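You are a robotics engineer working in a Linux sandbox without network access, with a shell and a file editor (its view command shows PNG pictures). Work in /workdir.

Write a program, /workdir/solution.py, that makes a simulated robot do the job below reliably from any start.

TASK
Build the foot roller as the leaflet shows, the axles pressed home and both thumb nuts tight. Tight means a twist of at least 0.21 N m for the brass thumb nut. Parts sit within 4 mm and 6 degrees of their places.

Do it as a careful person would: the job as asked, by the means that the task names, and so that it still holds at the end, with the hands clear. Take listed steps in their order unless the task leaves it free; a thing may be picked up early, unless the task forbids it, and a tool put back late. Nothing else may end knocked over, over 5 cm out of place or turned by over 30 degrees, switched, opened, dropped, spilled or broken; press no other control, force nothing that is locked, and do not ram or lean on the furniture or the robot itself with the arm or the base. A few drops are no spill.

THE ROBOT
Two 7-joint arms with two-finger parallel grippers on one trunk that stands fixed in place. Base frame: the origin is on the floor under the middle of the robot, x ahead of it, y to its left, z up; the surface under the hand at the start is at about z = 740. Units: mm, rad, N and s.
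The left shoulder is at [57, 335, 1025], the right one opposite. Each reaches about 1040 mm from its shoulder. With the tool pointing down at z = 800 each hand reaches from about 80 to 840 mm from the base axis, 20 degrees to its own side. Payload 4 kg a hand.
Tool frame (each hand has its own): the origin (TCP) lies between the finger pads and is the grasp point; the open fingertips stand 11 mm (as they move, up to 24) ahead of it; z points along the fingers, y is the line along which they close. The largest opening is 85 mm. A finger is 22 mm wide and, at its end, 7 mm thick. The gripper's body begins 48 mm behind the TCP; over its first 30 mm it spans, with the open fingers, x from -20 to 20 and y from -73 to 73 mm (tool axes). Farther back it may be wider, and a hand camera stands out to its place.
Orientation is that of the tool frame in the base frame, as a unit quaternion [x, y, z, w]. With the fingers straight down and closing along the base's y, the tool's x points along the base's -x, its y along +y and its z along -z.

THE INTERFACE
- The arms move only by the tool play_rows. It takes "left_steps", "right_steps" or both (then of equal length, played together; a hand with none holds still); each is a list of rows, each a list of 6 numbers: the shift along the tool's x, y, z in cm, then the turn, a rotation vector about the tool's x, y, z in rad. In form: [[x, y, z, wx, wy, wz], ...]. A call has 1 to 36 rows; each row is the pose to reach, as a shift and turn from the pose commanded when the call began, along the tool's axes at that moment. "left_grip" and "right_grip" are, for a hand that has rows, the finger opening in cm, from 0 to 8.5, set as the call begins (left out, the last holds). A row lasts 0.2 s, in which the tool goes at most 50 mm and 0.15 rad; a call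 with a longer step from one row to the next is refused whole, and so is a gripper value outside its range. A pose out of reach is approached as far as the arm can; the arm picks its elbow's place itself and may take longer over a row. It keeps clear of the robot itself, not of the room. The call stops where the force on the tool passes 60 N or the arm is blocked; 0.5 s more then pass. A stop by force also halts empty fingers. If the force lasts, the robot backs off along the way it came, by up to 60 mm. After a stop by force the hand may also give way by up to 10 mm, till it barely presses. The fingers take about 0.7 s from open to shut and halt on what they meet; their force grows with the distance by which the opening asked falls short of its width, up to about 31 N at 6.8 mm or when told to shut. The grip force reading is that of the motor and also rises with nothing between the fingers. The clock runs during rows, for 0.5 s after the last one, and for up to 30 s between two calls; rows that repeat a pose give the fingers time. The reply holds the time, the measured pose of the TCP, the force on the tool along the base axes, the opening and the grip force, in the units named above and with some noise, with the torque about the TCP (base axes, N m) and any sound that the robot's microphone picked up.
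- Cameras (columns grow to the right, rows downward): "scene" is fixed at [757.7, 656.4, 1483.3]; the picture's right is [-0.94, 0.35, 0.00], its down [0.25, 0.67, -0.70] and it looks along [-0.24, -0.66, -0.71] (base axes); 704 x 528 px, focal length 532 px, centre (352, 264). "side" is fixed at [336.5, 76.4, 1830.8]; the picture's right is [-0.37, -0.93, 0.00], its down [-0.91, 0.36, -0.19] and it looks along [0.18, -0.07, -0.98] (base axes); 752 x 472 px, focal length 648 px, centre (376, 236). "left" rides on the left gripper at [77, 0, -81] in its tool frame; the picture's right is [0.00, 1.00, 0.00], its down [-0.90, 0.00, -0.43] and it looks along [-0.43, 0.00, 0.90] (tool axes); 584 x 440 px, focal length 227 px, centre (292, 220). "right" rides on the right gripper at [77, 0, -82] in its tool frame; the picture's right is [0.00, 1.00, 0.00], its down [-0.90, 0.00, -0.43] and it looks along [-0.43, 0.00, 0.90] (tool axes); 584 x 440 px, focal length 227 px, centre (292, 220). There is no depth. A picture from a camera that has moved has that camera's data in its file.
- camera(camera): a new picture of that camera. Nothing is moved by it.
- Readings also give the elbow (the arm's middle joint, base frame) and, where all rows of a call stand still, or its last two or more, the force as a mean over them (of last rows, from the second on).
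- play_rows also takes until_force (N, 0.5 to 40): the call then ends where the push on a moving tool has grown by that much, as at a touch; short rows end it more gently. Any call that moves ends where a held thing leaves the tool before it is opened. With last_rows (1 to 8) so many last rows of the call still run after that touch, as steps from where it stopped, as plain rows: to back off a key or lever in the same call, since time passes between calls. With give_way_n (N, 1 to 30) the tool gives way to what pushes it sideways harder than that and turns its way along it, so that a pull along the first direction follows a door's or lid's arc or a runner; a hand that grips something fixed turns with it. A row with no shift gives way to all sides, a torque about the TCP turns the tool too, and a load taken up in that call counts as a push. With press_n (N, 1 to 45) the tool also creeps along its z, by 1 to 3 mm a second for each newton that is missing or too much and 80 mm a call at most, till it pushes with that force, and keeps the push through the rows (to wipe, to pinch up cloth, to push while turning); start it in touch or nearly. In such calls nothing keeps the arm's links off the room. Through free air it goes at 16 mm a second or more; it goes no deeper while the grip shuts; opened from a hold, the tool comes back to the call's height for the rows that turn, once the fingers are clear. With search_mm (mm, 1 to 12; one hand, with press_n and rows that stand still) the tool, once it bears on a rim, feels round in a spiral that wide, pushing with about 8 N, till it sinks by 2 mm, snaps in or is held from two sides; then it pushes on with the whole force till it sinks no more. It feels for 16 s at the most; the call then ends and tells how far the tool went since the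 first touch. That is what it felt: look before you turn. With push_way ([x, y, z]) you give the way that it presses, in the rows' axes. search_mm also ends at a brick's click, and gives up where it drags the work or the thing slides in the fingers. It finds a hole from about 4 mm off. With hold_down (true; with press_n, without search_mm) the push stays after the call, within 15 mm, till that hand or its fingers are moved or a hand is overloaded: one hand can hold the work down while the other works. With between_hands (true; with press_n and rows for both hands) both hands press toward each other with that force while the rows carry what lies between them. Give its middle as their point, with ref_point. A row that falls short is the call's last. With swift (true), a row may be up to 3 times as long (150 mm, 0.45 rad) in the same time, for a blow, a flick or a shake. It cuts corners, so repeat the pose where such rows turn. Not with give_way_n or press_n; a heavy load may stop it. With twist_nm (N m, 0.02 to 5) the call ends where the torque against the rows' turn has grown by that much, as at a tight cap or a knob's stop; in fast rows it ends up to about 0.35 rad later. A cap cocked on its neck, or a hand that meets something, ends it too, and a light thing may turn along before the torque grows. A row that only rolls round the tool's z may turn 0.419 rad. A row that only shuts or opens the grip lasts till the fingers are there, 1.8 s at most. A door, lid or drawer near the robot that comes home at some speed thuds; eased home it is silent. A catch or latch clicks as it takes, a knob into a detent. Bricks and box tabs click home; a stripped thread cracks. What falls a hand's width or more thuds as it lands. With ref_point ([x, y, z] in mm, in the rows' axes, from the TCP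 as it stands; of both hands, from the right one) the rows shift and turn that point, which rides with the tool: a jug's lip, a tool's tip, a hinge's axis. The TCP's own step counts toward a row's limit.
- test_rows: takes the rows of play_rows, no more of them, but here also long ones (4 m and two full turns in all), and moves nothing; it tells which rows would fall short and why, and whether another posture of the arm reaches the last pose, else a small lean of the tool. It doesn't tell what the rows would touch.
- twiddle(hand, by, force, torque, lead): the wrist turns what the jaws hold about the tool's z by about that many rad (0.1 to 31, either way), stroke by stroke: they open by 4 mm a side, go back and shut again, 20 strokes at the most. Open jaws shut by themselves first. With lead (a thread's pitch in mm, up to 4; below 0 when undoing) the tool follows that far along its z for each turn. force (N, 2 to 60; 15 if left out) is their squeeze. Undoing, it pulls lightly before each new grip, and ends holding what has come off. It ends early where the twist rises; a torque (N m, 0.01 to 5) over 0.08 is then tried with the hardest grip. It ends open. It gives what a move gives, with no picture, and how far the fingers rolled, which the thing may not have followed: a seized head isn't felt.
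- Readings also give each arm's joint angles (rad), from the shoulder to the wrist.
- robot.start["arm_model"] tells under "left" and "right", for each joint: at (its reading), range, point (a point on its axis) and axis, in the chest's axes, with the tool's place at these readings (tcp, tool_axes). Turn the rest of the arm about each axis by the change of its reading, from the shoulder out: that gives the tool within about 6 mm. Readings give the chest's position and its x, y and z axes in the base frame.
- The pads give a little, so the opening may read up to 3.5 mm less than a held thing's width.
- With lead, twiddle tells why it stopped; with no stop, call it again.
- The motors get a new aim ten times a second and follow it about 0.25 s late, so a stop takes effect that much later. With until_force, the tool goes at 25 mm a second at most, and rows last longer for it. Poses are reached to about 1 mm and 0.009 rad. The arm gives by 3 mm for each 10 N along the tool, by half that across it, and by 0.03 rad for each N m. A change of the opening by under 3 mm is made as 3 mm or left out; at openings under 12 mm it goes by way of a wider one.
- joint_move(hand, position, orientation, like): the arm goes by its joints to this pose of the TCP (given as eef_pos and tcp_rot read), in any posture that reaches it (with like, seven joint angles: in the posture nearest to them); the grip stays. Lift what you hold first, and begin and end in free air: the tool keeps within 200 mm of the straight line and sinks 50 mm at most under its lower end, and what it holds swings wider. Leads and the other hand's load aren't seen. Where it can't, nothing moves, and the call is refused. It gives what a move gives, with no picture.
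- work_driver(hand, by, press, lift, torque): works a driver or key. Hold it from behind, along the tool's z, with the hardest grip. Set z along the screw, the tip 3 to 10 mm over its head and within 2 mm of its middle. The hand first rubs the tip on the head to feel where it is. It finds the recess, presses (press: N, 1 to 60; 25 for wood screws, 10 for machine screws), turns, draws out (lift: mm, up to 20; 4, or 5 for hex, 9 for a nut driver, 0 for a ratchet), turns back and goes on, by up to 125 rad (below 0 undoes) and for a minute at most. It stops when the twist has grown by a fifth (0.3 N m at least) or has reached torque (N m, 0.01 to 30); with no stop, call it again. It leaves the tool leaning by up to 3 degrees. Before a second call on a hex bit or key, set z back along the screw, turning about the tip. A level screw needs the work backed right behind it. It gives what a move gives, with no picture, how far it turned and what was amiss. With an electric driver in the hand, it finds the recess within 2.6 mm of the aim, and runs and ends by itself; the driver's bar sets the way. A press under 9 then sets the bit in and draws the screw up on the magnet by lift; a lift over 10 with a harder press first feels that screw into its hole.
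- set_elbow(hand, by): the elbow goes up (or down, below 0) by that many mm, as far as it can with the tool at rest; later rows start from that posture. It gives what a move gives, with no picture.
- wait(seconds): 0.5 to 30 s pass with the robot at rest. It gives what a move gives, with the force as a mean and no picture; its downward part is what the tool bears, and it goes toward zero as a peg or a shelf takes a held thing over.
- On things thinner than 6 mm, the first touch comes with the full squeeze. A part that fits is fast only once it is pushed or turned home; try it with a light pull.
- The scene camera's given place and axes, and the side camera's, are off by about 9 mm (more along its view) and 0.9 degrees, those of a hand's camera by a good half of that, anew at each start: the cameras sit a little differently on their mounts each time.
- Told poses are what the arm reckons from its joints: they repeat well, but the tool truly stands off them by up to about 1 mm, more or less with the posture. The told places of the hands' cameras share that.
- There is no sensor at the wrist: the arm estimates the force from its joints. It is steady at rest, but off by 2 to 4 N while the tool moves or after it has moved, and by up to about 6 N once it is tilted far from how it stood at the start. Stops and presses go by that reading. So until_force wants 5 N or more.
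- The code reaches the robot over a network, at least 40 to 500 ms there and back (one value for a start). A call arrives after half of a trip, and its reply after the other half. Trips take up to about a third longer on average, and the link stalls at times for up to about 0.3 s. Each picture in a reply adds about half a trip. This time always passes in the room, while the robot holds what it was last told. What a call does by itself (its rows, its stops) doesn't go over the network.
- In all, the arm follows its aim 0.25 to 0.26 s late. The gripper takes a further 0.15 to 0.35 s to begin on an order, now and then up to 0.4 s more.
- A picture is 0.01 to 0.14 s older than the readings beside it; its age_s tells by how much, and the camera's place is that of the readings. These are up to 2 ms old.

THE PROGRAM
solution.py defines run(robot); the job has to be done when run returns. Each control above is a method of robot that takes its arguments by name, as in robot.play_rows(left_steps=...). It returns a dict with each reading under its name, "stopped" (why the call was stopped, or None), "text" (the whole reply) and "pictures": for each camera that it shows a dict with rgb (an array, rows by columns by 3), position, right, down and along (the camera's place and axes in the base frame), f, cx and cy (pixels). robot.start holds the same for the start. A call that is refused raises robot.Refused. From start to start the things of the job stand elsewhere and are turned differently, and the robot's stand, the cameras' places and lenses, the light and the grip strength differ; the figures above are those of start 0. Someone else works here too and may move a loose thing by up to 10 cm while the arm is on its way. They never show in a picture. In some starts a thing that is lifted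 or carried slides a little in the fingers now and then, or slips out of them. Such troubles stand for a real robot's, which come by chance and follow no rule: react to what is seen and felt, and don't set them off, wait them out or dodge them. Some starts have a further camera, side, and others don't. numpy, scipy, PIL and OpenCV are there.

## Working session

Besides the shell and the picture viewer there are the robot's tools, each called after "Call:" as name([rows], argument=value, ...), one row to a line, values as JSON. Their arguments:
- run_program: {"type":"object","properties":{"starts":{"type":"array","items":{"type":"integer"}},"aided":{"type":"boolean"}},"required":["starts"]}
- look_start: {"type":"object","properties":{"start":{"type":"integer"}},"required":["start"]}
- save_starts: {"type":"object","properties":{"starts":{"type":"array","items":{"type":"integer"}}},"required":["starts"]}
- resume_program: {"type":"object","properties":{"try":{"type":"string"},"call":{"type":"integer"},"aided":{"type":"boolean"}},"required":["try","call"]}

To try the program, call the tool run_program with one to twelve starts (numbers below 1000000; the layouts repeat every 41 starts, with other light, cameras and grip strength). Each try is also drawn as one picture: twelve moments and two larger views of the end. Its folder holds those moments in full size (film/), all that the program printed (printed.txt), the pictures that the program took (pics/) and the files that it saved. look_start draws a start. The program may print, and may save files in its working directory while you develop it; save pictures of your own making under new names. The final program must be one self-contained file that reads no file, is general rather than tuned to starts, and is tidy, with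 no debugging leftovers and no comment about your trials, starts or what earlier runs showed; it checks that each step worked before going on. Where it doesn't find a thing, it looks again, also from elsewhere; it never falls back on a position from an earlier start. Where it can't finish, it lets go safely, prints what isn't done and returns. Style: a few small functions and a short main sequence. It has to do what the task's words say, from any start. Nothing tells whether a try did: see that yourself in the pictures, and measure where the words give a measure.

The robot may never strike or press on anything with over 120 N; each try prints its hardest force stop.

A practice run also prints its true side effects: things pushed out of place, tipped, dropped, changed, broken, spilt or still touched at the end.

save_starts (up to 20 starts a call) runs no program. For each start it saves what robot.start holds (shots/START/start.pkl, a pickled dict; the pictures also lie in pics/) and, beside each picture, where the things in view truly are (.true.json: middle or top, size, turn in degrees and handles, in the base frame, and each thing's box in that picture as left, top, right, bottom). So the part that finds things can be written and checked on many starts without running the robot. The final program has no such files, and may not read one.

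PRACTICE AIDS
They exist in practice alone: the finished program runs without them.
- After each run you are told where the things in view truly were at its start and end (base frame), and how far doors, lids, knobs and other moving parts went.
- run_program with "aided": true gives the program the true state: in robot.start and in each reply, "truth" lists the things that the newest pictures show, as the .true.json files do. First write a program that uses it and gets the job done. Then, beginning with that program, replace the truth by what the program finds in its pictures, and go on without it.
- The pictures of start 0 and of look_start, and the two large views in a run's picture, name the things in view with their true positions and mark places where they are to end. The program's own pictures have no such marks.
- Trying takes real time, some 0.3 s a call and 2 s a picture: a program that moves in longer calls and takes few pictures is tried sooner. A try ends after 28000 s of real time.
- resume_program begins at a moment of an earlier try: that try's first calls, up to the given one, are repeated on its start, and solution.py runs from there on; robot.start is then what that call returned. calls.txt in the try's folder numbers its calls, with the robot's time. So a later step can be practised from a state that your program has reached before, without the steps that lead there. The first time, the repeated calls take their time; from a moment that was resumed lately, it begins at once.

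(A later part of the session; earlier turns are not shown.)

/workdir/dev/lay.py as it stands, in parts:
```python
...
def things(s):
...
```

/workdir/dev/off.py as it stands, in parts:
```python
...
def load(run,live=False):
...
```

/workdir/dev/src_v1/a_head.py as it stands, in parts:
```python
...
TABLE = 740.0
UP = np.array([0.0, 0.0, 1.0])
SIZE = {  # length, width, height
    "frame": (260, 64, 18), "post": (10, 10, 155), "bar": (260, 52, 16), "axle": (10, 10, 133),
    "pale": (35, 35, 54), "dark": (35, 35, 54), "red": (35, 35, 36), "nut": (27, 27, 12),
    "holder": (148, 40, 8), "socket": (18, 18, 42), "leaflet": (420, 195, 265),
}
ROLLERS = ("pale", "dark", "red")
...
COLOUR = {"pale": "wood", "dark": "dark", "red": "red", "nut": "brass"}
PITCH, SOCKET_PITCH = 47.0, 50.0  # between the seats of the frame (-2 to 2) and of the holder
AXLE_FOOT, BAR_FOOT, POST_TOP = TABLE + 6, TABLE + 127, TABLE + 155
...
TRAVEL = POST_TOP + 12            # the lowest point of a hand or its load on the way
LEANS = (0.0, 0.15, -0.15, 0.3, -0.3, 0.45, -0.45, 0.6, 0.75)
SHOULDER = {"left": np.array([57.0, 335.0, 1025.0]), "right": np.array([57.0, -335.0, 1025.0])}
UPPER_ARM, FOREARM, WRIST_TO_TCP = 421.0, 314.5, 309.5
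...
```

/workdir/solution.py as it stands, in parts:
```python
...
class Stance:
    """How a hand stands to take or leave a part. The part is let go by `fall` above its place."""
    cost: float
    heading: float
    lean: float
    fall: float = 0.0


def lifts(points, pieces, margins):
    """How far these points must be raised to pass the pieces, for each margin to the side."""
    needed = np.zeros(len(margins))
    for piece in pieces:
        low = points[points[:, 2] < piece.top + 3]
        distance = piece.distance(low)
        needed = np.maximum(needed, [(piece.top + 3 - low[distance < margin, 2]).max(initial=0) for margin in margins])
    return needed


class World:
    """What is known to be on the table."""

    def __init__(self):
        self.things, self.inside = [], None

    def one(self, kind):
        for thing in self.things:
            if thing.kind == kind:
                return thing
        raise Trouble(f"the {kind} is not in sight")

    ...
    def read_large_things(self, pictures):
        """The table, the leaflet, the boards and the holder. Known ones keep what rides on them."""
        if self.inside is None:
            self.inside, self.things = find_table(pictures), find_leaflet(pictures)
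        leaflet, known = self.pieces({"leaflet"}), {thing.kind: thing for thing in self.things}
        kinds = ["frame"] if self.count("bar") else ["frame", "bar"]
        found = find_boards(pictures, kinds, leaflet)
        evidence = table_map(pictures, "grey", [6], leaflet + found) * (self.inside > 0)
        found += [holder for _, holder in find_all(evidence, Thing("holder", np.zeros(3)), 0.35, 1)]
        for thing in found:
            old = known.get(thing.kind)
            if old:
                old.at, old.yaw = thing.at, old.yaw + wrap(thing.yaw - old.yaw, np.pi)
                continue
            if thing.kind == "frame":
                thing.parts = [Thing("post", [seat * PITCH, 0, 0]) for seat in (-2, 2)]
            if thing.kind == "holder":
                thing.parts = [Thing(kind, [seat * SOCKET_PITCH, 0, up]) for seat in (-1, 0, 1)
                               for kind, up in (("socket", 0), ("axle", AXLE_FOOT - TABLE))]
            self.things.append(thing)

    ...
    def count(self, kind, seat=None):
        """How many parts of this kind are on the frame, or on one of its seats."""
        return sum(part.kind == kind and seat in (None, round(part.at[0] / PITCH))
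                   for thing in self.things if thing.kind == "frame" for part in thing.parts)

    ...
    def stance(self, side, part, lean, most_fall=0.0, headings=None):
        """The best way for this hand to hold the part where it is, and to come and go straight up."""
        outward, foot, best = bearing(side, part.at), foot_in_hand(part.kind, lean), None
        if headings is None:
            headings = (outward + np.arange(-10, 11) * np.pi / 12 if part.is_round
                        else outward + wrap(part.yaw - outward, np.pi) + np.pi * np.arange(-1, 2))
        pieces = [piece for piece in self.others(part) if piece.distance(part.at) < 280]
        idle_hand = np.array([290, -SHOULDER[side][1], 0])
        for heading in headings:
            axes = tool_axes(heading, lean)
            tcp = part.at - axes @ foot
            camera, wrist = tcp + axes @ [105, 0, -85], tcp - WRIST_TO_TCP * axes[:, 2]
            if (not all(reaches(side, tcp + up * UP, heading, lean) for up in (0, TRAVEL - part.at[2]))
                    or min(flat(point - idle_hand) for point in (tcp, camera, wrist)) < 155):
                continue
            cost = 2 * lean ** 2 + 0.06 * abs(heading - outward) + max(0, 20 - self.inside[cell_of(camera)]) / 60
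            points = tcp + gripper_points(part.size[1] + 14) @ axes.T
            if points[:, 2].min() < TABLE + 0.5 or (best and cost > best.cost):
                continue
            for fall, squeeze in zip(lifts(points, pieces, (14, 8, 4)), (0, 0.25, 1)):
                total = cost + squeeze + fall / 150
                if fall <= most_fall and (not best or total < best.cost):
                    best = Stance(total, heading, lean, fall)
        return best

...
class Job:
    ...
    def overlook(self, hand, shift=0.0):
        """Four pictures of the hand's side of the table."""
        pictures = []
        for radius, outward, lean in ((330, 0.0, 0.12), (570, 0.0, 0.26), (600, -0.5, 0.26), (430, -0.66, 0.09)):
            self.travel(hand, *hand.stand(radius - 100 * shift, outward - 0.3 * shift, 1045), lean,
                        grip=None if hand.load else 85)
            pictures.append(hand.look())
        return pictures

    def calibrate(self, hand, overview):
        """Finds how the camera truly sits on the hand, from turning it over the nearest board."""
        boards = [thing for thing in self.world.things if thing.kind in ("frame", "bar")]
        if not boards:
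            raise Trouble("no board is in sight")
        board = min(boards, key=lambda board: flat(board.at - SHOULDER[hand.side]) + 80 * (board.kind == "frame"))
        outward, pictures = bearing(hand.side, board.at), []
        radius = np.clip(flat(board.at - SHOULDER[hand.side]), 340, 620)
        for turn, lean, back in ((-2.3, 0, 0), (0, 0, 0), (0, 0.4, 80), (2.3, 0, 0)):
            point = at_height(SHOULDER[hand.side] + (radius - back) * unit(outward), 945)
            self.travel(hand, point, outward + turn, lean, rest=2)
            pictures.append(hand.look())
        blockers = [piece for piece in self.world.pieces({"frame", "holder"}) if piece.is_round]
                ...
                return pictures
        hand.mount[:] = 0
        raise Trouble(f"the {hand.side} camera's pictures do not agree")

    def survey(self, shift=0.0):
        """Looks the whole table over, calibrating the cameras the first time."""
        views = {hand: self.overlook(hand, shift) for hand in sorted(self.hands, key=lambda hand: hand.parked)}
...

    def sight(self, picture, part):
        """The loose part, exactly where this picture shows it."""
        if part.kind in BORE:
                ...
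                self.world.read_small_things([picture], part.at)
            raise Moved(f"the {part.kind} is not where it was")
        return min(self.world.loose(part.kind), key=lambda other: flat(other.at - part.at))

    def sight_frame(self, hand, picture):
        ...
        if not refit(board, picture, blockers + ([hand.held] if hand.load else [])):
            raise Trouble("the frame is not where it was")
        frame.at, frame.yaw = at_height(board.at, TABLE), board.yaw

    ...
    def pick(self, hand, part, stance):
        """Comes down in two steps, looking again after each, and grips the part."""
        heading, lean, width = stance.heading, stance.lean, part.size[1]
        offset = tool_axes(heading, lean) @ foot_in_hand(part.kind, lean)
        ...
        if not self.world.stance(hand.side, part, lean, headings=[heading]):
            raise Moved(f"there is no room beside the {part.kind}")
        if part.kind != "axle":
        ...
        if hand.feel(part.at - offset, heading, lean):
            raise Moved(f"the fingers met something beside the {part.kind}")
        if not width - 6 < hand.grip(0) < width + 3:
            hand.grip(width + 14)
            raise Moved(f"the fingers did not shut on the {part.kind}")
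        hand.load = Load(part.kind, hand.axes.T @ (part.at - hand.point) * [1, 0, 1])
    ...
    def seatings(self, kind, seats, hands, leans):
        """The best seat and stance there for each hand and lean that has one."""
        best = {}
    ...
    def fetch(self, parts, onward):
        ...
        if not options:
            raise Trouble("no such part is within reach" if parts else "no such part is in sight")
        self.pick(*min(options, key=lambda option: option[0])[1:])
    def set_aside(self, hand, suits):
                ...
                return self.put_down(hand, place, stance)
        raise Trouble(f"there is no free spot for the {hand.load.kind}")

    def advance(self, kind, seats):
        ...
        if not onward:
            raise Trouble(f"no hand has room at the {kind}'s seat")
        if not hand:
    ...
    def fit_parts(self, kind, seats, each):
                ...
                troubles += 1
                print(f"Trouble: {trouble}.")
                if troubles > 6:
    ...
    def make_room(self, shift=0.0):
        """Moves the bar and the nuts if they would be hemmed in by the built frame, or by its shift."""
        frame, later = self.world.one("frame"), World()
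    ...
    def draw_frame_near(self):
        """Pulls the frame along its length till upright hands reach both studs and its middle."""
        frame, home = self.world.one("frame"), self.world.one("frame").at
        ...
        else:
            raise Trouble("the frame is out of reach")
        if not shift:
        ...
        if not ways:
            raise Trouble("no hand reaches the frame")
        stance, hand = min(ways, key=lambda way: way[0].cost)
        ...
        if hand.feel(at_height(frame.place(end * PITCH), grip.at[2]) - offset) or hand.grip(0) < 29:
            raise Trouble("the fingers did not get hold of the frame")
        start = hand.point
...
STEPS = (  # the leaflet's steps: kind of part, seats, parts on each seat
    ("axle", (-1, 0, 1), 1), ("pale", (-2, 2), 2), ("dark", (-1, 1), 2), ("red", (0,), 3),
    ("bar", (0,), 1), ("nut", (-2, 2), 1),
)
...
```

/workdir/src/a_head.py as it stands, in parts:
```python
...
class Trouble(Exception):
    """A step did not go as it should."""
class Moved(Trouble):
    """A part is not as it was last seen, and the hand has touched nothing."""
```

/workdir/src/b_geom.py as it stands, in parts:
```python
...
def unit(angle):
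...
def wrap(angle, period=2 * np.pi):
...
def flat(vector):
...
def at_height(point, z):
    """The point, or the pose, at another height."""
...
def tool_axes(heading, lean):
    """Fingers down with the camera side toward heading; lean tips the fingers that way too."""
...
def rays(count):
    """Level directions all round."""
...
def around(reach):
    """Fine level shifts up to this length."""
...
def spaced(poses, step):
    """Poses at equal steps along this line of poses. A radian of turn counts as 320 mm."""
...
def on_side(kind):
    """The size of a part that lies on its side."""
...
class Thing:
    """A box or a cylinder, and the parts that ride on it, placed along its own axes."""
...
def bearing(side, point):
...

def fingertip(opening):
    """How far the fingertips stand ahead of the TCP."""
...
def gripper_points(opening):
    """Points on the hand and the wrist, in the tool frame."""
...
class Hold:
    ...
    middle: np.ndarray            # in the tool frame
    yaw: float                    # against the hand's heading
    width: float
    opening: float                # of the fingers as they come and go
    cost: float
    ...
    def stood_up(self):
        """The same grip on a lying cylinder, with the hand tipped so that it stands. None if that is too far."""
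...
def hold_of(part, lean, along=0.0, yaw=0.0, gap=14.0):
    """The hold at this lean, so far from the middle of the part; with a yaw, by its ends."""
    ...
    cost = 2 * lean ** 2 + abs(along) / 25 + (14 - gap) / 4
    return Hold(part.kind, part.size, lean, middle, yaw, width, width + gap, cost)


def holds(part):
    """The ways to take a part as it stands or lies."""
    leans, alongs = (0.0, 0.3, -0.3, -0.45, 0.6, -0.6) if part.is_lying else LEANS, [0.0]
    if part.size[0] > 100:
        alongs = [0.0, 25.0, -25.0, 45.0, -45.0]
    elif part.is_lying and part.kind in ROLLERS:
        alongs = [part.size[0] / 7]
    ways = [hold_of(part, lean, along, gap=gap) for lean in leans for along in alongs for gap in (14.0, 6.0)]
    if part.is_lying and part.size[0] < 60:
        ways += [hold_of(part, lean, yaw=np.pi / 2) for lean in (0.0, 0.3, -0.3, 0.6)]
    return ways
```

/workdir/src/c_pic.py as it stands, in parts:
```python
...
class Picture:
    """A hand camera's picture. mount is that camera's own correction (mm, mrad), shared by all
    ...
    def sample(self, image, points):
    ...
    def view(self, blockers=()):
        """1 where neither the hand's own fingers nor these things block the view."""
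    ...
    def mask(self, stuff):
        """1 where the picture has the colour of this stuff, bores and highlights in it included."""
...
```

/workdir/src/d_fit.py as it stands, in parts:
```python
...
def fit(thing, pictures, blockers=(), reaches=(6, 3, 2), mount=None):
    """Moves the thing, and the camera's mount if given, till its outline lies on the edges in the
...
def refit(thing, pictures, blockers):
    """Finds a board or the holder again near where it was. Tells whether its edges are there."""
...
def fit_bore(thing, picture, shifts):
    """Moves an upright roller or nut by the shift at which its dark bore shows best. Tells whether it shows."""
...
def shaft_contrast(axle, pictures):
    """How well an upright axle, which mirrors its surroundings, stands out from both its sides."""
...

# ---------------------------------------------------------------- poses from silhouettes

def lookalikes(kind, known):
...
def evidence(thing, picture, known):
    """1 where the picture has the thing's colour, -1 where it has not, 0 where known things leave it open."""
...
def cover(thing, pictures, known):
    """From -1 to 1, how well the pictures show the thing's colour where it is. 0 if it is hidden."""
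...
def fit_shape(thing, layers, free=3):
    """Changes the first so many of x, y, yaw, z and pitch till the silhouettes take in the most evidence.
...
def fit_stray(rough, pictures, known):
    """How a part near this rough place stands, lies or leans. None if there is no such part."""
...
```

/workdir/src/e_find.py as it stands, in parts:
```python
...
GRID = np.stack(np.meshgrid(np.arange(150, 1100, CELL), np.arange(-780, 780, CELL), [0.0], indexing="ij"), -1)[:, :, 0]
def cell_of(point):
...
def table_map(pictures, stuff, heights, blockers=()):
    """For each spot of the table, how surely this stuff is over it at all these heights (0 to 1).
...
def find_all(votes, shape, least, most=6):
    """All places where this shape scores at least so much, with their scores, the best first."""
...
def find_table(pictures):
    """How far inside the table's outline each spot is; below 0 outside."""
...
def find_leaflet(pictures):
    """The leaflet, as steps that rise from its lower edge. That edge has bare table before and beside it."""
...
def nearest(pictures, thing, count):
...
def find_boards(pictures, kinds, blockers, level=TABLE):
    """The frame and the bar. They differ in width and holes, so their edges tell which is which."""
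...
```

```bash
cd /workdir && grep -h "search_mm" runs/012_*/log.txt | sed 's/.* g[0-9.]* //' | cut -c1-330 | sed 's/[0-9.]\+/N/g' | sort | uniq -c | sort -rn | head -6; grep -h "left the tool" runs/012_*/log.txt | sed 's/.* o\([0-9.]*\) g/o\1 g/' | cut -c1-200 | head -3; grep -h "twiddle\|rolled" runs/01[01]*/printed.txt | cut -c1-420 | tail -4; cat src/d_fit.py | grep -n "^def "
```

```text
      2 {'the right tool went since the first touch': [-N, N, -N]}
      1 {'the right tool went since the first touch': [-N, -N, N]}
      1 {'the right tool went since the first touch': [-N, -N, -N]}
      1 {'stopped': 'stopped in row N (left hand): it sank and bears again, or is held from two sides; the commanded pose is now the measured one', 'the left tool went since the first touch': [N, N, -N], 'stopped in row N (left hand)': 'it sank and bears again, or is held from two sides; the commanded pose is now the measured one
o0.0 g29.7 {'stopped': 'stopped in row 9 (left hand): the held thing left the tool; the commanded pose is now the measured one', 'heard': 'thud', 'stopped in row 9 (left hand)': 'the held thing left t
o0.0 g30.7 {'stopped': 'stopped in row 4 (right hand): the held thing left the tool; the commanded pose is now the measured one', 'heard': 'thud', 'stopped in row 4 (right hand)': 'the held thing left
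o0.0 g28.0 {'stopped': 'stopped in row 5 (left hand): the held thing left the tool; the commanded pose is now the measured one', 'heard': 'thud', 'stopped in row 5 (left hand)': 'the held thing left t
{'stopped': 'the grip shut on nothing', 'clock': 584.5, 'heard': 'thud', 'fingers rolled': 3.665, 'strokes': 2}
{'stopped': None, 'clock': 630.7, 'fingers rolled': 16.232, 'strokes': 6}
{'stopped': None, 'clock': 691.9, 'fingers rolled': 12.566, 'strokes': 5}
{'stopped': 'the twist at the wrist rose to the torque asked for', 'clock': 748.2, 'fingers rolled': 9.128, 'strokes': 5}
4:def outline(kind):
21:def seen_outline(thing, picture):
30:def trace(picture, image, view, points, ways, reach):
49:def fit(thing, pictures, blockers=(), reaches=(6, 3, 2), mount=None):
71:def refit(thing, pictures, blockers):
82:def fit_bore(thing, picture, shifts):
95:def shaft_contrast(axle, pictures):
110:def lookalikes(kind, known):
114:def evidence(thing, picture, known):
120:def taken_in(thing, picture, image):
132:def cover(thing, pictures, known):
139:def fit_shape(thing, layers, free=3):
152:def fit_stray(rough, pictures, known):
```

```bash
cd /workdir && python3 - <<'E'
s=open('src/d_fit.py').read()
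a=s.index("def shaft_contrast("); b=s.index("# ---------------------------------------------------------------- poses from silhouettes")
open('src/d_fit.py','w').write(s[:a]+s[b:])
s=open('src/b_geom.py').read()
s=s.replace('''    yaw: float                    # against the hand's heading
    width: float
''','''    along: float                  # the grip's way from the middle of the part
    yaw: float                    # against the hand's heading
    width: float
''').replace("lean, middle, yaw, width, width + gap, cost)","lean, middle, along, yaw, width, width + gap, cost)")
a=s.index("def holds(part):")
s=s[:a]+'''def holds(part):
    """The ways to take a part as it stands or lies. One that leans is not fit to be stood up at once."""
    leans, alongs = LEANS, [0.0]
    if part.is_fallen:
        leans = (0.0, 0.3, -0.3, 0.6) + (() if part.pitch else (-0.45, -0.6))
    if part.size[0] > 100:
        alongs = [0.0, 25.0, -25.0, 45.0, -45.0]
    elif part.is_lying and part.kind in ROLLERS:
        alongs = [part.size[0] / 7]
    ways = [hold_of(part, lean, along, gap=gap) for lean in leans for along in alongs for gap in (14.0, 6.0)]
    if part.is_lying and part.size[0] < 60:
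        ways += [hold_of(part, lean, yaw=np.pi / 2) for lean in (0.0, 0.3, -0.3, 0.6)]
    return ways


'''
open('src/b_geom.py','w').write(s)
E
cat > src/f_hand.py <<'E'
# ---------------------------------------------------------------- the hands

class Hand:
    """One arm with its gripper and camera."""

    def __init__(self, robot, side, readings):
        self.robot, self.side, self.readings = robot, side, readings
        self.mount, self.parked, self.heard = np.zeros(6), False, ""
        self.load = None          # the hold of the part in the fingers
        self.left = None          # the last part, where it left them

    def call(self, control, **arguments):
        reply = getattr(self.robot, control)(**arguments)
        self.readings.update(reply)
        self.heard += str(reply.get("heard") or "")
        return reply

    def read(self, name):
        return np.array(self.readings[f"{self.side}_{name}"], float)

    @property
    def point(self):
        return self.read("eef_pos")

    @property
    def axes(self):
        return Rotation.from_quat(self.read("tcp_rot")).as_matrix()

    @property
    def opening(self):
        return float(self.read("opening"))

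    @property
    def pose(self):
        """The heading is unwound by the last joint, which is at zero with the camera away from the shoulder."""
        axes, roll = self.axes, self.read("joint angles")[6] * (-1 if self.side == "left" else 1)
        rough = bearing(self.side, self.point) + roll
        heading = rough + wrap(np.arctan2(axes[0, 1], -axes[1, 1]) - rough)
        return np.r_[self.point, heading, np.arctan2(axes[2, 0], -axes[2, 2])]

    @property
    def held(self):
        """The load, where it now is."""
        load, (heading, lean) = self.load, self.pose[3:]
        part = Thing(load.kind, np.zeros(3), heading + load.yaw, load.size, (lean - load.lean) * np.cos(load.yaw))
        return replace(part, at=self.point + self.axes @ load.middle - part.middle)

    def body(self):
        """Points on the hand and its load, in the tool frame."""
        if not self.load:
            return gripper_points(50)
        return np.r_[gripper_points(self.load.width), (self.held.points() - self.point) @ self.axes]

    def play(self, rows, grip=None, **options):
        if grip is not None:
            options[f"{self.side}_grip"] = grip / 10
        self.parked = False
        reply = self.call("play_rows", **{f"{self.side}_steps": [list(map(float, row)) for row in rows]}, **options)
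        if self.load and (self.opening < 0.5 * self.load.width or "left the tool" in str(reply["stopped"])):
            self.left, self.load = self.held, None
            raise Trouble(f"the {self.left.kind} slipped out of the {self.side} hand")
        return reply

    def glide(self, poses, step, rest, **options):
        """Goes through these poses in rows of this length. Tells why it was stopped, if so."""
        ahead, most = np.atleast_2d(poses), min(33, int(900 / step))
        while len(ahead):
            now, ahead = np.split(spaced([self.pose, *ahead], step)[1:], [most])
            start, axes = self.point, self.axes
            rows = [[*(axes.T @ (pose[:3] - start) / 10),
                     *Rotation.from_matrix(axes.T @ tool_axes(*pose[3:])).as_rotvec()] for pose in now]
            stopped = self.play(rows + rows[-1:] * (0 if len(ahead) else rest), **options)["stopped"]
            if stopped or np.linalg.norm(self.point - now[-1, :3]) > 25:
                return stopped

    def move(self, poses, step=44.0, rest=1, **options):
        """A move through free air, which has to arrive."""
        goal = np.atleast_2d(poses)[-1]
        for way in (poses, goal, goal):
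            stopped = self.glide(way, step, rest, **options)
            miss = np.linalg.norm(self.point - goal[:3])
            if stopped:
                raise Trouble(f"the {self.side} hand was {stopped}")
            if not (2 if rest else 6) < miss < 25:
                break
        if miss > 6:
            raise Trouble(f"the {self.side} hand does not get to {goal[:3].round()}")

    def feel(self, pose, step=5.0, force=8):
        """A slow move that ends at a touch. Tells whether there was one."""
        return bool(self.glide(pose, step, 1, until_force=force))

    def feel_round(self):
        """Presses down and feels round for the way in."""
        down = [float(part) for part in self.axes.T @ -UP]
        self.play([[0] * 6] * 8, press_n=12, push_way=down, search_mm=5)

    def rise(self, z):
        if z > self.point[2] + 3:
            self.move(at_height(self.pose, z), rest=0)

    def grip(self, opening):
        self.play([[0] * 6], grip=opening)
        return self.opening

    def let_go(self):
        if self.load:
            self.left, self.load = self.held, None
        self.grip(min(self.opening + 12, 85))

    def raise_elbow(self):
        """Keeps the elbow over the line to the wrist, away from the walls and the other arm."""
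        aside = unit(bearing(self.side, self.point - WRIST_TO_TCP * self.axes[:, 2]) + np.pi / 2)
        if abs((self.read("elbow") - SHOULDER[self.side]) @ aside) > 110:
            self.call("set_elbow", hand=self.side, by=200)

    def look(self):
        shot = self.call("camera", camera=self.side)["pictures"][self.side]
        return Picture(shot, self.mount, self.point, self.axes, self.opening)

    def outward(self, radius, angle, z, lean):
        """The pose at this distance from the shoulder, facing away from it."""
        return np.r_[at_height(SHOULDER[self.side] + radius * unit(angle), z), angle, lean]


E
cat > src/g_world.py <<'E'
# ---------------------------------------------------------------- what stands where, and room for a hand

@dataclass
class Stance:
    """How a hand stands to take or leave a part. The part is let go by `fall` above its place."""
    cost: float
    pose: np.ndarray
    fall: float

    @property
    def heading(self):
        return self.pose[3]


def lifts(points, pieces, margins):
    """How far these points must be raised to pass the pieces, for each margin to the side."""
    needed = np.zeros(len(margins))
    for piece in pieces:
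        depths = piece.top + 3 - points[:, 2]
        distance = piece.distance(points[depths > 0])
        needed = np.maximum(needed, [depths[depths > 0][distance < margin].max(initial=0) for margin in margins])
    return needed


class World:
    """What is known to be on the table."""

    def __init__(self):
        self.things, self.inside = [], None
        self.shunned = []         # poses in which something went wrong

    def one(self, kind):
        for thing in self.things:
            if thing.kind == kind:
                return thing
        raise Trouble(f"the {kind} is not in sight")

    def pieces(self, kinds=SIZE):
        return [piece for thing in self.things if thing.kind in kinds for piece in thing.pieces()]

    def loose(self, kind):
        return [piece for piece in self.pieces({kind, "holder"}) if piece.kind == kind]

    def others(self, thing):
        return [piece for piece in self.pieces() if piece.kind != thing.kind or np.linalg.norm(piece.at - thing.at) > 8]

    def forget(self, gone):
        self.things = [thing for thing in self.things if thing is not gone]
        for holder in (thing for thing in self.things if thing.kind == "holder"):
            holder.parts = [part for part in holder.parts
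                            if part.kind != gone.kind or np.linalg.norm(holder.place(*part.at) - gone.at) > 8]

    # ---- the frame's seats

    def count(self, kind, seat=None):
        """How many parts of this kind are on the frame, or on one of its seats."""
        return sum(part.kind == kind and seat in (None, round(part.at[0] / PITCH))
                   for thing in self.things if thing.kind == "frame" for part in thing.parts)

    def open_seats(self, kind):
        seats, each = STEPS[kind]
        return [seat for seat in seats if self.count(kind, seat) < each]

    def missing(self, kind):
        seats, each = STEPS[kind]
        return len(seats) * each - self.count(kind) - len(self.loose(kind)) > 0

    def seat(self, kind, seat):
        """The next part of this kind, as it is to be left on that seat."""
        frame = self.one("frame")
        z = {"axle": AXLE_FOOT, "bar": BAR_FOOT, "nut": NUT_FOOT}.get(
            kind, frame.top + self.count(kind, seat) * SIZE[kind][2])
        return Thing(kind, at_height(frame.place(seat * PITCH), z), frame.yaw)

    def fill(self, kind, seat):
        self.one("frame").parts.append(Thing(kind, [seat * PITCH, 0, self.seat(kind, seat).at[2] - TABLE]))

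    # ---- reading pictures

    def read_frame(self, pictures, held=()):
        """Finds the frame's exact place near the known one, by its board or by the bar on it.
        Tells whether it is there; where its edges are hidden, its colour has to show that."""
        frame = self.one("frame")
        board = self.seat("bar", 0) if self.count("bar") else replace(frame)
        blockers = [piece for piece in self.pieces() if piece.top > board.top + 1 and piece.kind != "leaflet"]
        if refit(board, pictures, blockers + list(held)):
            frame.at, frame.yaw = at_height(board.at, TABLE), board.yaw
            return True
        return bool(held) and cover(board, pictures, blockers + list(held)) > -0.1

    def read_large_things(self, pictures):
        """The table, the leaflet, the boards and the holder. Known ones keep what rides on them."""
        if self.inside is None:
            self.inside, self.things = find_table(pictures), find_leaflet(pictures)
        self.things = [thing for thing in self.things if thing.kind != "bar"]
        known, blockers = {thing.kind: thing for thing in self.things}, self.pieces({"leaflet"})
        settled = "frame" in known and self.read_frame(nearest(pictures, known["frame"], 3))
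        if self.count("bar"):
            found = [] if settled else [Thing("frame", at_height(bar.at, TABLE), bar.yaw)
                                        for bar in find_boards(pictures, ["bar"], blockers, BAR_FOOT)]
        elif settled:
            found = find_boards(pictures, ["bar"], blockers + self.pieces({"frame"}))
        else:
            found = find_boards(pictures, ["frame", "bar"], blockers)
        if "holder" not in known:
            votes = table_map(pictures, "grey", [6], blockers + found) * (self.inside > 0)
            found += [holder for _, holder in find_all(votes, Thing("holder", np.zeros(3)), 0.35, 1)]
        for thing in found:
            old = known.get(thing.kind)
            if old:
                old.at, old.yaw = thing.at, old.yaw + wrap(thing.yaw - old.yaw, np.pi)
                continue
            if thing.kind == "frame":
                thing.parts = [Thing("post", [seat * PITCH, 0, 0]) for seat in (-2, 2)]
            if thing.kind == "holder":
                thing.parts = [Thing(kind, [seat * SOCKET_PITCH, 0, up]) for seat in (-1, 0, 1)
                               for kind, up in (("socket", 0), ("axle", AXLE_FOOT - TABLE))]
            self.things.append(thing)

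    def read_small_things(self, pictures, near=None):
        """Forgets the rollers and nuts in whose place bare table shows, and adds upright ones that are new."""
        for picture in pictures:
            bare = picture.mask("table") * picture.view()
            self.things = [thing for thing in self.things
                           if thing.kind not in BORED or picture.sample(bare, thing.middle + 6 * rays(8)).mean() < 0.8]
        area = (self.inside > 0) & (True if near is None else np.linalg.norm((GRID - near)[..., :2], axis=-1) < 170)
        large, found = self.pieces({"leaflet", "frame", "bar", "holder"}), []
        for kind in BORED:
            votes = table_map(pictures, COLOUR[kind], [2, SIZE[kind][2] / 2, SIZE[kind][2] - 2], large)
            found += find_all(votes * area, Thing(kind, np.zeros(3)), 0.45)
        for _, thing in sorted(found, key=lambda pair: -pair[0]):
            if all(other.distance(thing.at) > 9 for other in self.things):
                if any(fit_bore(thing, picture, around(9)) for picture in nearest(pictures, thing, 3)):
                    self.things.append(thing)

    def suspects(self, kind, pictures):
        """Rough places of parts of this kind that are not accounted for, the likeliest first."""
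        shape, found = Thing(kind, np.zeros(3), size=on_side(kind) if kind == "axle" else None), []
        for level in [TABLE] + [piece.top for piece in self.pieces({"frame"}) if piece.kind == "bar"]:
            height = level - TABLE + min(shape.size) / 2
            votes = table_map(pictures, COLOUR[kind], [height], lookalikes(kind, self.pieces())) * (self.inside > 0)
            found += [(score, replace(spot, at=at_height(spot.at, level))) for score, spot in find_all(votes, shape, 0.15, 3)]
        return [spot for _, spot in sorted(found, key=lambda pair: -pair[0])]

    # ---- room for a hand

    def stance(self, side, part, hold, most_fall=0.0, headings=None):
        """The best way for this hand to hold the part where it is, and to come and go straight up."""
        outward, best = bearing(side, part.at), None
        if headings is None:
            headings = (outward + np.arange(-10, 11) * np.pi / 12 if part.is_round
                        else outward + wrap(part.yaw - hold.yaw - outward, np.pi) + np.pi * np.arange(-1, 2))
        pieces = [piece for piece in self.others(part) if piece.distance(part.at) < 180 + 260 * abs(hold.lean)]
        idle_hand = np.array([290, -SHOULDER[side][1], 0])
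        for heading in sorted(headings, key=lambda heading: abs(heading - outward)):
            pose = hold.pose(part, heading)
            above, axes = at_height(pose, max(pose[2] + 20, TRAVEL + 27)), tool_axes(*pose[3:])
            tcp, camera, wrist = pose[:3] + np.array([[0, 0, 0], [105, 0, -85], [0, 0, -WRIST_TO_TCP]]) @ axes.T
            cost = hold.cost + 0.06 * abs(heading - outward) + max(0, 20 - self.inside[cell_of(camera)]) / 60
            cost += 3 * sum(np.abs((pose - bad) * [1, 1, 1, 50, 150]).max() < 20 for bad in self.shunned)
            if ((best and cost > best.cost) or not all(reaches(side, each) for each in (pose, above, eased(above)))
                    or min(flat(point - idle_hand) for point in (tcp, camera, wrist)) < 155
                    or (flat(wrist) > flat(tcp) + 5 and self.inside[cell_of(wrist)] < 60)):
                continue
            points = tcp + gripper_points(hold.opening) @ axes.T
            falls = np.maximum(lifts(points, pieces, (14, 8, 4, 1.5)), TABLE + 0.5 - points[:, 2].min())
            for fall, squeeze in zip(falls, (0, 0.25, 1, 3)):
                total = cost + squeeze + fall / 150
                if fall <= most_fall and (not best or total < best.cost):
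                    best = Stance(total, pose, fall)
        return best

    def free_spots(self, part):
        """The part on free spots of the table, those near it and near the frame first."""
        spots, pieces = GRID[::8, ::8][self.inside[::8, ::8] > 70] + TABLE * UP, self.pieces()
        for piece in pieces:
            spots = spots[piece.distance(spots) > 30 + part.size[1] / 2]
        frame = self.one("frame")
        for spot in sorted(spots, key=lambda spot: flat(spot - part.at) + flat(spot - frame.at)):
            for turn in [0.0] if part.is_round else np.array([0, 1, -1, 2]) * np.pi / 4:
                place = Thing(part.kind, spot, part.yaw + turn, part.size)
                line = np.linspace(place.place(-part.size[0] / 2), place.place(part.size[0] / 2), 12)
                if part.is_round or (min(self.inside[cell_of(end)] for end in line[[0, -1]]) > 25 and
                                     all(piece.distance(line).min() > 25 + part.size[1] / 2 for piece in pieces)):
                    yield place

    def passing_height(self, body, pose, loaded):
        """The height of the pose, raised till the body is well clear of everything under it."""
        floor, gap = (CARRY, 17) if loaded else (TRAVEL, 9)
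        points = pose[:3] + body @ tool_axes(*pose[3:]).T
        raised = max(0, floor - points[:, 2].min())
        pieces = [piece for piece in self.pieces() if piece.distance(pose) < 190 + 260 * abs(pose[4])]
        return pose[2] + raised + lifts(points + (raised - gap) * UP, pieces, [22])[0]

    def way(self, hand, goal):
        """Poses from over the hand's to over the goal, straight or nearer to the shoulder, whichever stays
        lower. A load is carried no higher than it has to be."""
        start, body, ways = hand.pose, hand.body(), []
        ends = np.array([start, eased(start), eased(goal), goal]) * [1, 1, not hand.load, 1, 1]
        middle = ends[1:3].mean(0)
        middle[:2] = hand.outward(480, bearing(hand.side, middle), 0, 0)[:2]
        for line in (ends, np.insert(ends, 2, middle, axis=0)):
            poses = spaced(line, 18)
            needed = np.array([self.passing_height(body, pose, hand.load) for pose in poses])
            needed = np.max([needed, np.r_[start[2], needed[:-1]], np.r_[needed[1:], goal[2]]], axis=0)
            poses[:, 2] = np.minimum(np.maximum.accumulate(needed), np.maximum.accumulate(needed[::-1])[::-1])
            ways.append(poses)
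            if needed.max() < max(start[2], goal[2], TRAVEL + 27) + 25:
                break
        return min(ways, key=lambda poses: poses[:, 2].max() + 25 * (poses is not ways[0]))


E
python3 - <<'E'
s=open('/workdir/src/b_geom.py').read()
s=s.replace('''def fingertip(opening):''','''def eased(pose):
    """The pose with a steep lean taken back; the arm travels in such poses."""
    return pose * [1, 1, 1, 1, abs(pose[4]) < 0.8]


def fingertip(opening):''')
open('/workdir/src/b_geom.py','w').write(s)
E
cat > src/h_job.py <<'E'
# ---------------------------------------------------------------- getting about and looking

class Scout:
    """The two hands as they move over the table and look at it."""

    def __init__(self, robot):
        readings = dict(robot.start)
        self.hands, self.world = [Hand(robot, side, readings) for side in SHOULDER], World()
        self.slack = []           # kinds and seats of parts that are in place but not yet fast

    def go(self, hand, pose, **options):
        """Straight up, over everything on the table, and straight down to the pose."""
        way = self.world.way(hand, pose)
        hand.rise(way[0, 2])
        hand.move(way[1:], **options)
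        if way[-1, 2] > pose[2] + 0.5:
            hand.move(pose, **options)
        hand.raise_elbow()

    def park(self, hand):
        if not hand.parked:
            self.go(hand, hand.outward(210, 0.0, 1080, 0.0), rest=0)
            hand.parked = True

    def travel(self, hand, pose, **options):
        for other in self.hands:
            if other is not hand:
                self.park(other)
        self.go(hand, pose, **options)

    def look_from(self, hand, pose, **options):
        """A picture by the empty hand from this pose, or from as much higher as it has to be."""
        self.travel(hand, at_height(pose, self.world.passing_height(hand.body(), pose, False)), grip=85, **options)
        return hand.look()

    def overlook(self, hand, shift):
        """Four pictures of the hand's side of the table."""
        side = np.sign(SHOULDER[hand.side][1])
        return [self.look_from(hand, hand.outward(radius - 100 * shift, side * (angle - 0.3 * shift), 1045, lean))
                for radius, angle, lean in ((330, 0.0, 0.12), (570, 0.0, 0.26), (600, -0.5, 0.26), (430, -0.66, 0.09))]

    def inspect(self, spot):
        """Three close pictures of a place."""
        hand = min(self.hands, key=lambda hand: flat(spot - SHOULDER[hand.side]))
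        radius, angle = flat(spot - SHOULDER[hand.side]), bearing(hand.side, spot)
        inner, pictures = GRID[self.world.inside > 90], []
        for aside, back in ((-130, 20), (0, 160), (130, 20)):
            wish = hand.outward(np.clip(radius - back, 310, 700 - back), angle + aside / radius, 0, 0)[:3]
            point = inner[np.linalg.norm(inner - wish, axis=1).argmin()]
            pose = np.r_[at_height(point, max(950, spot[2] + 130)), bearing(hand.side, point), 0.3]
            pictures.append(self.look_from(hand, pose))
        return pictures

    def calibrate(self, hand, overview):
        """Finds how the camera truly sits on the hand, from turning it over the nearest board."""
        boards = [thing for thing in self.world.things if thing.kind in ("frame", "bar")]
        if not boards:
            raise Trouble("no board is in sight")
        board = min(boards, key=lambda board: flat(board.at - SHOULDER[hand.side]) + 80 * (board.kind == "frame"))
        radius, angle = np.clip(flat(board.at - SHOULDER[hand.side]), 340, 620), bearing(hand.side, board.at)
        pictures = [self.look_from(hand, hand.outward(radius - back, angle, 945, lean) + [0, 0, 0, turn, 0], rest=2)
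                    for turn, lean, back in ((-2.3, 0, 0), (0, 0, 0), (0, 0.4, 80), (2.3, 0, 0))]
        blockers = [piece for piece in self.world.pieces({"frame", "holder"}) if piece.is_round]
        for reaches in ((16, 10, 6, 3, 2, 2), (30, 22, 16, 10, 6, 3, 2, 2), (8, 8, 6, 4, 3, 2, 2)):
            hand.mount[:], trial = 0, replace(board)
            fit(trial, overview + pictures, blockers, reaches, hand.mount)
            matched, seen = fit(trial, pictures, blockers, [2])
            if matched > max(150, 0.8 * seen):
                return pictures
        hand.mount[:] = 0
        raise Trouble(f"the {hand.side} camera's pictures do not agree")

    def survey(self, shift):
        """Looks the whole table over, calibrating the cameras the first time."""
        world = self.world
        views = {hand: self.overlook(hand, shift) for hand in sorted(self.hands, key=lambda hand: hand.parked)}
        pictures = sum(views.values(), [])
        world.things = [thing for thing in world.things if not (thing.kind in BORED or thing.is_fallen)]
        world.read_large_things(pictures)
        raw = [hand for hand in reversed(views) if not hand.mount.any()]
        for hand in raw:
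            pictures += self.calibrate(hand, views[hand])
        if raw:
            world.things = [thing for thing in world.things if thing.kind != "holder"]
            world.read_large_things(pictures)
        world.read_small_things(pictures)
        for kind in filter(world.missing, STEPS):
            self.search(kind, pictures)

    def search(self, kind, pictures):
        """Looks for a missing part on its seat, then wherever its colour shows, then in a hole."""
        world = self.world

        def under_hand(place):
            return any(hand.left and hand.left.kind == kind and flat(hand.left.at - place.at) < 40 for hand in self.hands)

        for seat in world.open_seats(kind):
            place = world.seat(kind, seat)
            if kind != "axle" and under_hand(place) and cover(place, self.inspect(place.at), world.pieces()) > 0.7:
                self.fill(kind, seat, kind != "nut")
        for rough in world.suspects(kind, pictures):
            if world.missing(kind):
                close = self.inspect(rough.at)
                world.read_small_things(close, rough.at)
                if world.missing(kind) and (part := fit_stray(rough, close, world.pieces())):
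                    world.things.append(part)
        for hand in self.hands:
            if kind == "axle" and world.missing(kind) and hand.left:
                holes = [socket.at for socket in world.pieces({"holder"}) if socket.kind == "socket"]
                holes += [world.seat(kind, seat).at for seat in world.open_seats(kind)]
                guess = Thing(kind, at_height(min(holes, key=lambda hole: flat(hole - hand.left.at)), AXLE_FOOT))
                if under_hand(guess) and all(flat(axle.at - guess.at) > 8 for axle in world.loose(kind)):
                    world.things.append(guess)
                    hand.left = None

    def fill(self, kind, seat, fast):
        self.world.fill(kind, seat)
        self.slack += [(kind, seat)] * (not fast)

    def sight(self, picture, part):
        """The loose part, exactly where this picture shows it."""
        world, found = self.world, True
        if part.is_fallen:
            known = world.others(part)
            seen = fit_shape(part, [(picture, evidence(part, picture, known))])[1]
            part.at, part.yaw, found = seen.at, seen.yaw, cover(seen, [picture], known) > 0.3
        elif part.kind in BORED:
            found = fit_bore(part, picture, around(9))
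        elif part.kind == "bar" or part not in world.things:
            board = part if part.kind == "bar" else world.one("holder")
            found = refit(board, [picture], [piece for piece in world.pieces() if piece.is_round])
        if not found:
            world.things = [thing for thing in world.things if thing is not part and part in world.things
                            or thing.kind != "holder" and part not in world.things]
            world.read_small_things([picture], part.at)
            raise Moved(f"the {part.kind} is not where it was")
        return min(world.loose(part.kind), key=lambda other: flat(other.at - part.at))

    def sight_frame(self, pictures, held=()):
        if not self.world.read_frame(pictures, held):
            raise Trouble("the frame is not where it was")

    def sight_load(self, hand, picture, carried):
        """Measures where the part sits in the fingers: sideways while it still stands on the table, and
        how far it has slid down once it is carried. Tells whether it is fit to go onto its seat."""
        part, expected = hand.held, hand.held
        if part.kind == "axle":
            return True
        if part.kind == "bar" and carried:
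            matched, seen = fit(part, [picture], reaches=[2])
            return matched > 0.55 * seen and flat(part.at - expected.at) < 1.2
        shifts = np.arange(-18, 1, 0.4)[:, None] * UP if carried else around(6)
        if not (fit_bore(part, picture, shifts) if part.kind in BORED else refit(part, [picture], [])):
            return False
        hand.load = replace(hand.load, middle=hand.axes.T @ (part.middle - hand.point), yaw=part.yaw - hand.pose[3])
        return flat(part.at - expected.at) < 4


# ---------------------------------------------------------------- taking, leaving and fastening parts

class Fitter(Scout):
    """The two hands as they handle the parts."""

    trying = None                 # the stance in use

    def pick(self, hand, part, hold, stance):
        """Comes down in two steps, looking again after each, and grips the part.
        Tells whether it is held as planned."""
        self.trying, heading = stance, stance.heading
        self.travel(hand, at_height(stance.pose, max(TRAVEL + 27, part.top + 35)), grip=hold.opening)
        picture = hand.look()
        self.world.read_small_things([picture], part.at)
        part = self.sight(picture, part)
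        if not self.world.stance(hand.side, part, hold, headings=[heading]):
            raise Moved(f"there is no room beside the {part.kind}")
        if part.top + 60 < hand.point[2]:
            hand.move(at_height(hold.pose(part, heading), part.top + 35))
            part = self.sight(hand.look(), part)
        else:
            hand.move(at_height(hold.pose(part, heading), hand.point[2]))
        goal = hold.pose(part, heading)
        if hand.feel(goal) and hand.point[2] > goal[2] + 3:
            raise Trouble(f"the fingers met something beside the {part.kind}")
        gripped = hold.width - 6 < hand.grip(0) < hold.width + 3
        self.world.forget(part)
        if not gripped:
            hand.grip(hold.opening)
            raise Trouble(f"the fingers did not shut on the {part.kind}")
        hand.load = replace(hold, middle=hand.axes.T @ (part.middle - hand.point) * [1, 0, 1])
        return not part.is_fallen and self.sight_load(hand, hand.look(), carried=False)

    def put_down(self, hand, place, stance):
        self.trying = stance
        self.travel(hand, hand.load.pose(place, stance.heading, CARRY), rest=0)
        if not hand.feel(hand.load.pose(place, stance.heading, TABLE + stance.fall + 12)):
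            hand.feel(hand.load.pose(place, stance.heading, TABLE - 12), step=1.2, force=6)
        self.world.things.append(replace(place, at=at_height(hand.held.at, TABLE)))
        hand.let_go()

    def set_aside(self, hand, suits=lambda place: True):
        """Leaves the load on the first free spot that suits, upright if the hand can tip it so."""
        for hold in filter(None, (hand.load.stood_up(), hand.load)):
            for place in self.world.free_spots(replace(hand.held, size=hold.size)):
                stance = self.world.stance(hand.side, place, hold, 14 if hold.kind == "nut" and hold.lean > 0.8 else 0)
                if stance and suits(place):
                    hand.load = hold
                    return self.put_down(hand, place, stance)
        raise Trouble(f"there is no free spot for the {hand.load.kind}")

    def lower_onto(self, hand, place, heading, rim, bottom, slack):
        """Lowers the load past the rim that it has to enter, feeling round for the way in where it rests.
        Tells whether it came within the slack of the bottom."""
        touched = hand.feel(hand.load.pose(place, heading, rim - 4), step=2)
        for _ in range(3):
            if touched:
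                hand.feel_round()
            here = replace(place, at=hand.held.at)
            touched = hand.feel(hand.load.pose(here, heading, bottom), step=5 if here.at[2] > bottom + 15 else 2)
            if hand.held.at[2] < bottom + slack:
                return True
        return False

    def mount(self, hand, seat, stance):
        """Brings the load to its seat on the frame, leaves it there and looks whether it sits."""
        self.trying, world, kind, heading = stance, self.world, hand.load.kind, stance.heading
        rim = POST_TOP if abs(seat) == 2 or kind == "bar" else AXLE_FOOT + SIZE["axle"][2]
        rim = world.one("frame").top if kind == "axle" else rim
        self.travel(hand, hand.load.pose(world.seat(kind, seat), heading, rim + 20))
        picture = hand.look()
        if kind != "bar":
            self.sight_frame([picture], [hand.held])
        if not self.sight_load(hand, picture, carried=True):
            raise Trouble(f"the {kind} has shifted in the fingers")
        place, hand.heard = world.seat(kind, seat), ""
        hand.move(hand.load.pose(place, heading, rim + 18), rest=0)
        bottom = place.at[2] + (max(stance.fall, 2) if kind in ROLLERS else -3)
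        entered = self.lower_onto(hand, place, heading, rim, bottom, 6 if kind in ("bar", "nut") else 11)
        if kind == "axle" and "snap" not in hand.heard:
            hand.feel(at_height(hand.pose, hand.point[2] - 14), step=1, force=40)
        snapped = kind == "axle" and "snap" in hand.heard
        if not (entered or snapped):
            raise Trouble(f"the {kind} does not go onto its seat")
        hand.let_go()
        if kind in BORED:
            hand.rise(TRAVEL + 50)
            if cover(place, [hand.look()], world.pieces()) < -0.3:
                raise Trouble(f"the {kind} does not show on its seat")
        self.fill(kind, seat, snapped or kind not in ("axle", "nut"))

    def approach(self, kind, seat, leans, opening):
        """Brings the hand that stands best over a part on the frame. Returns it with the pose at the part."""
        place = self.world.seat(kind, seat)
        ways = [(stance, hand, hold) for hand in self.hands for hold in (hold_of(place, lean) for lean in leans)
                if (stance := self.world.stance(hand.side, place, hold))]
        if not ways:
            raise Trouble(f"no hand reaches the {kind} on the frame")
        self.trying, hand, hold = min(ways, key=lambda way: way[0].cost)
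        self.travel(hand, at_height(self.trying.pose, TRAVEL + 40), grip=85)
        self.sight_frame([hand.look()])
        pose = hold.pose(self.world.seat(kind, seat), self.trying.heading)
        hand.move(at_height(pose, TRAVEL + 30), rest=4, grip=opening)
        return hand, pose

    def press_home(self, seat):
        """Presses an axle with the shut fingertips, till it snaps or bears 40 N at its right height."""
        hand, pose = self.approach("axle", seat, LEANS, 0)
        axle, hand.heard = self.world.seat("axle", seat), ""
        tip = tool_axes(*pose[3:]) @ [0, 0, fingertip(0)]
        pose[:3] = at_height(axle.at, axle.top + 3.3 * abs(np.tan(pose[4]))) - tip
        hand.move(at_height(pose, pose[2] + 14))
        bore = hand.feel(at_height(pose, pose[2] - 8), step=1, force=40)
        if "snap" not in hand.heard and not (bore and hand.point[2] < pose[2] + 1):
            raise Trouble("an axle does not go home")

    def tighten(self, seat):
        """Runs a nut down its stud till the twist rises."""
        hand, pose = self.approach("nut", seat, [0.0], SIZE["nut"][0] + 12)
        if hand.feel(pose):
            raise Trouble("the fingers met something beside the nut")
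        hand.heard = ""
        for _ in range(6):
            stopped = hand.call("twiddle", hand=hand.side, by=31, lead=1.0, torque=NUT_TORQUE)["stopped"]
            if stopped:
                break
        print('nut', stopped, pose[2] - hand.point[2], hand.heard)
        if "torque" not in str(stopped) or "crack" in hand.heard:
            raise Trouble(f"a nut does not get tight ({stopped})")


# ---------------------------------------------------------------- choosing what to do next

class Job(Fitter):
    """The steps of the job. Each does one thing toward its end and tells whether that is reached."""

    unsure = True                 # whether the table has to be surveyed

    def seatings(self, kind, seats, leans=LEANS):
        """The best seat and stance there for each hand and lean that has one."""
        best = {}
        for seat, hand, lean in itertools.product(seats, self.hands, [0.0] if kind in ("bar", "nut") else leans):
            place = self.world.seat(kind, seat)
            place.at[2] -= 7.5 * (kind == "axle")
            stance = self.world.stance(hand.side, place, hold_of(place, lean), 72 if kind in ROLLERS else 0)
            if stance and ((hand, lean) not in best or stance.cost < best[hand, lean][1].cost):
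                best[hand, lean] = seat, stance
        return best

    def choose(self, parts, onward):
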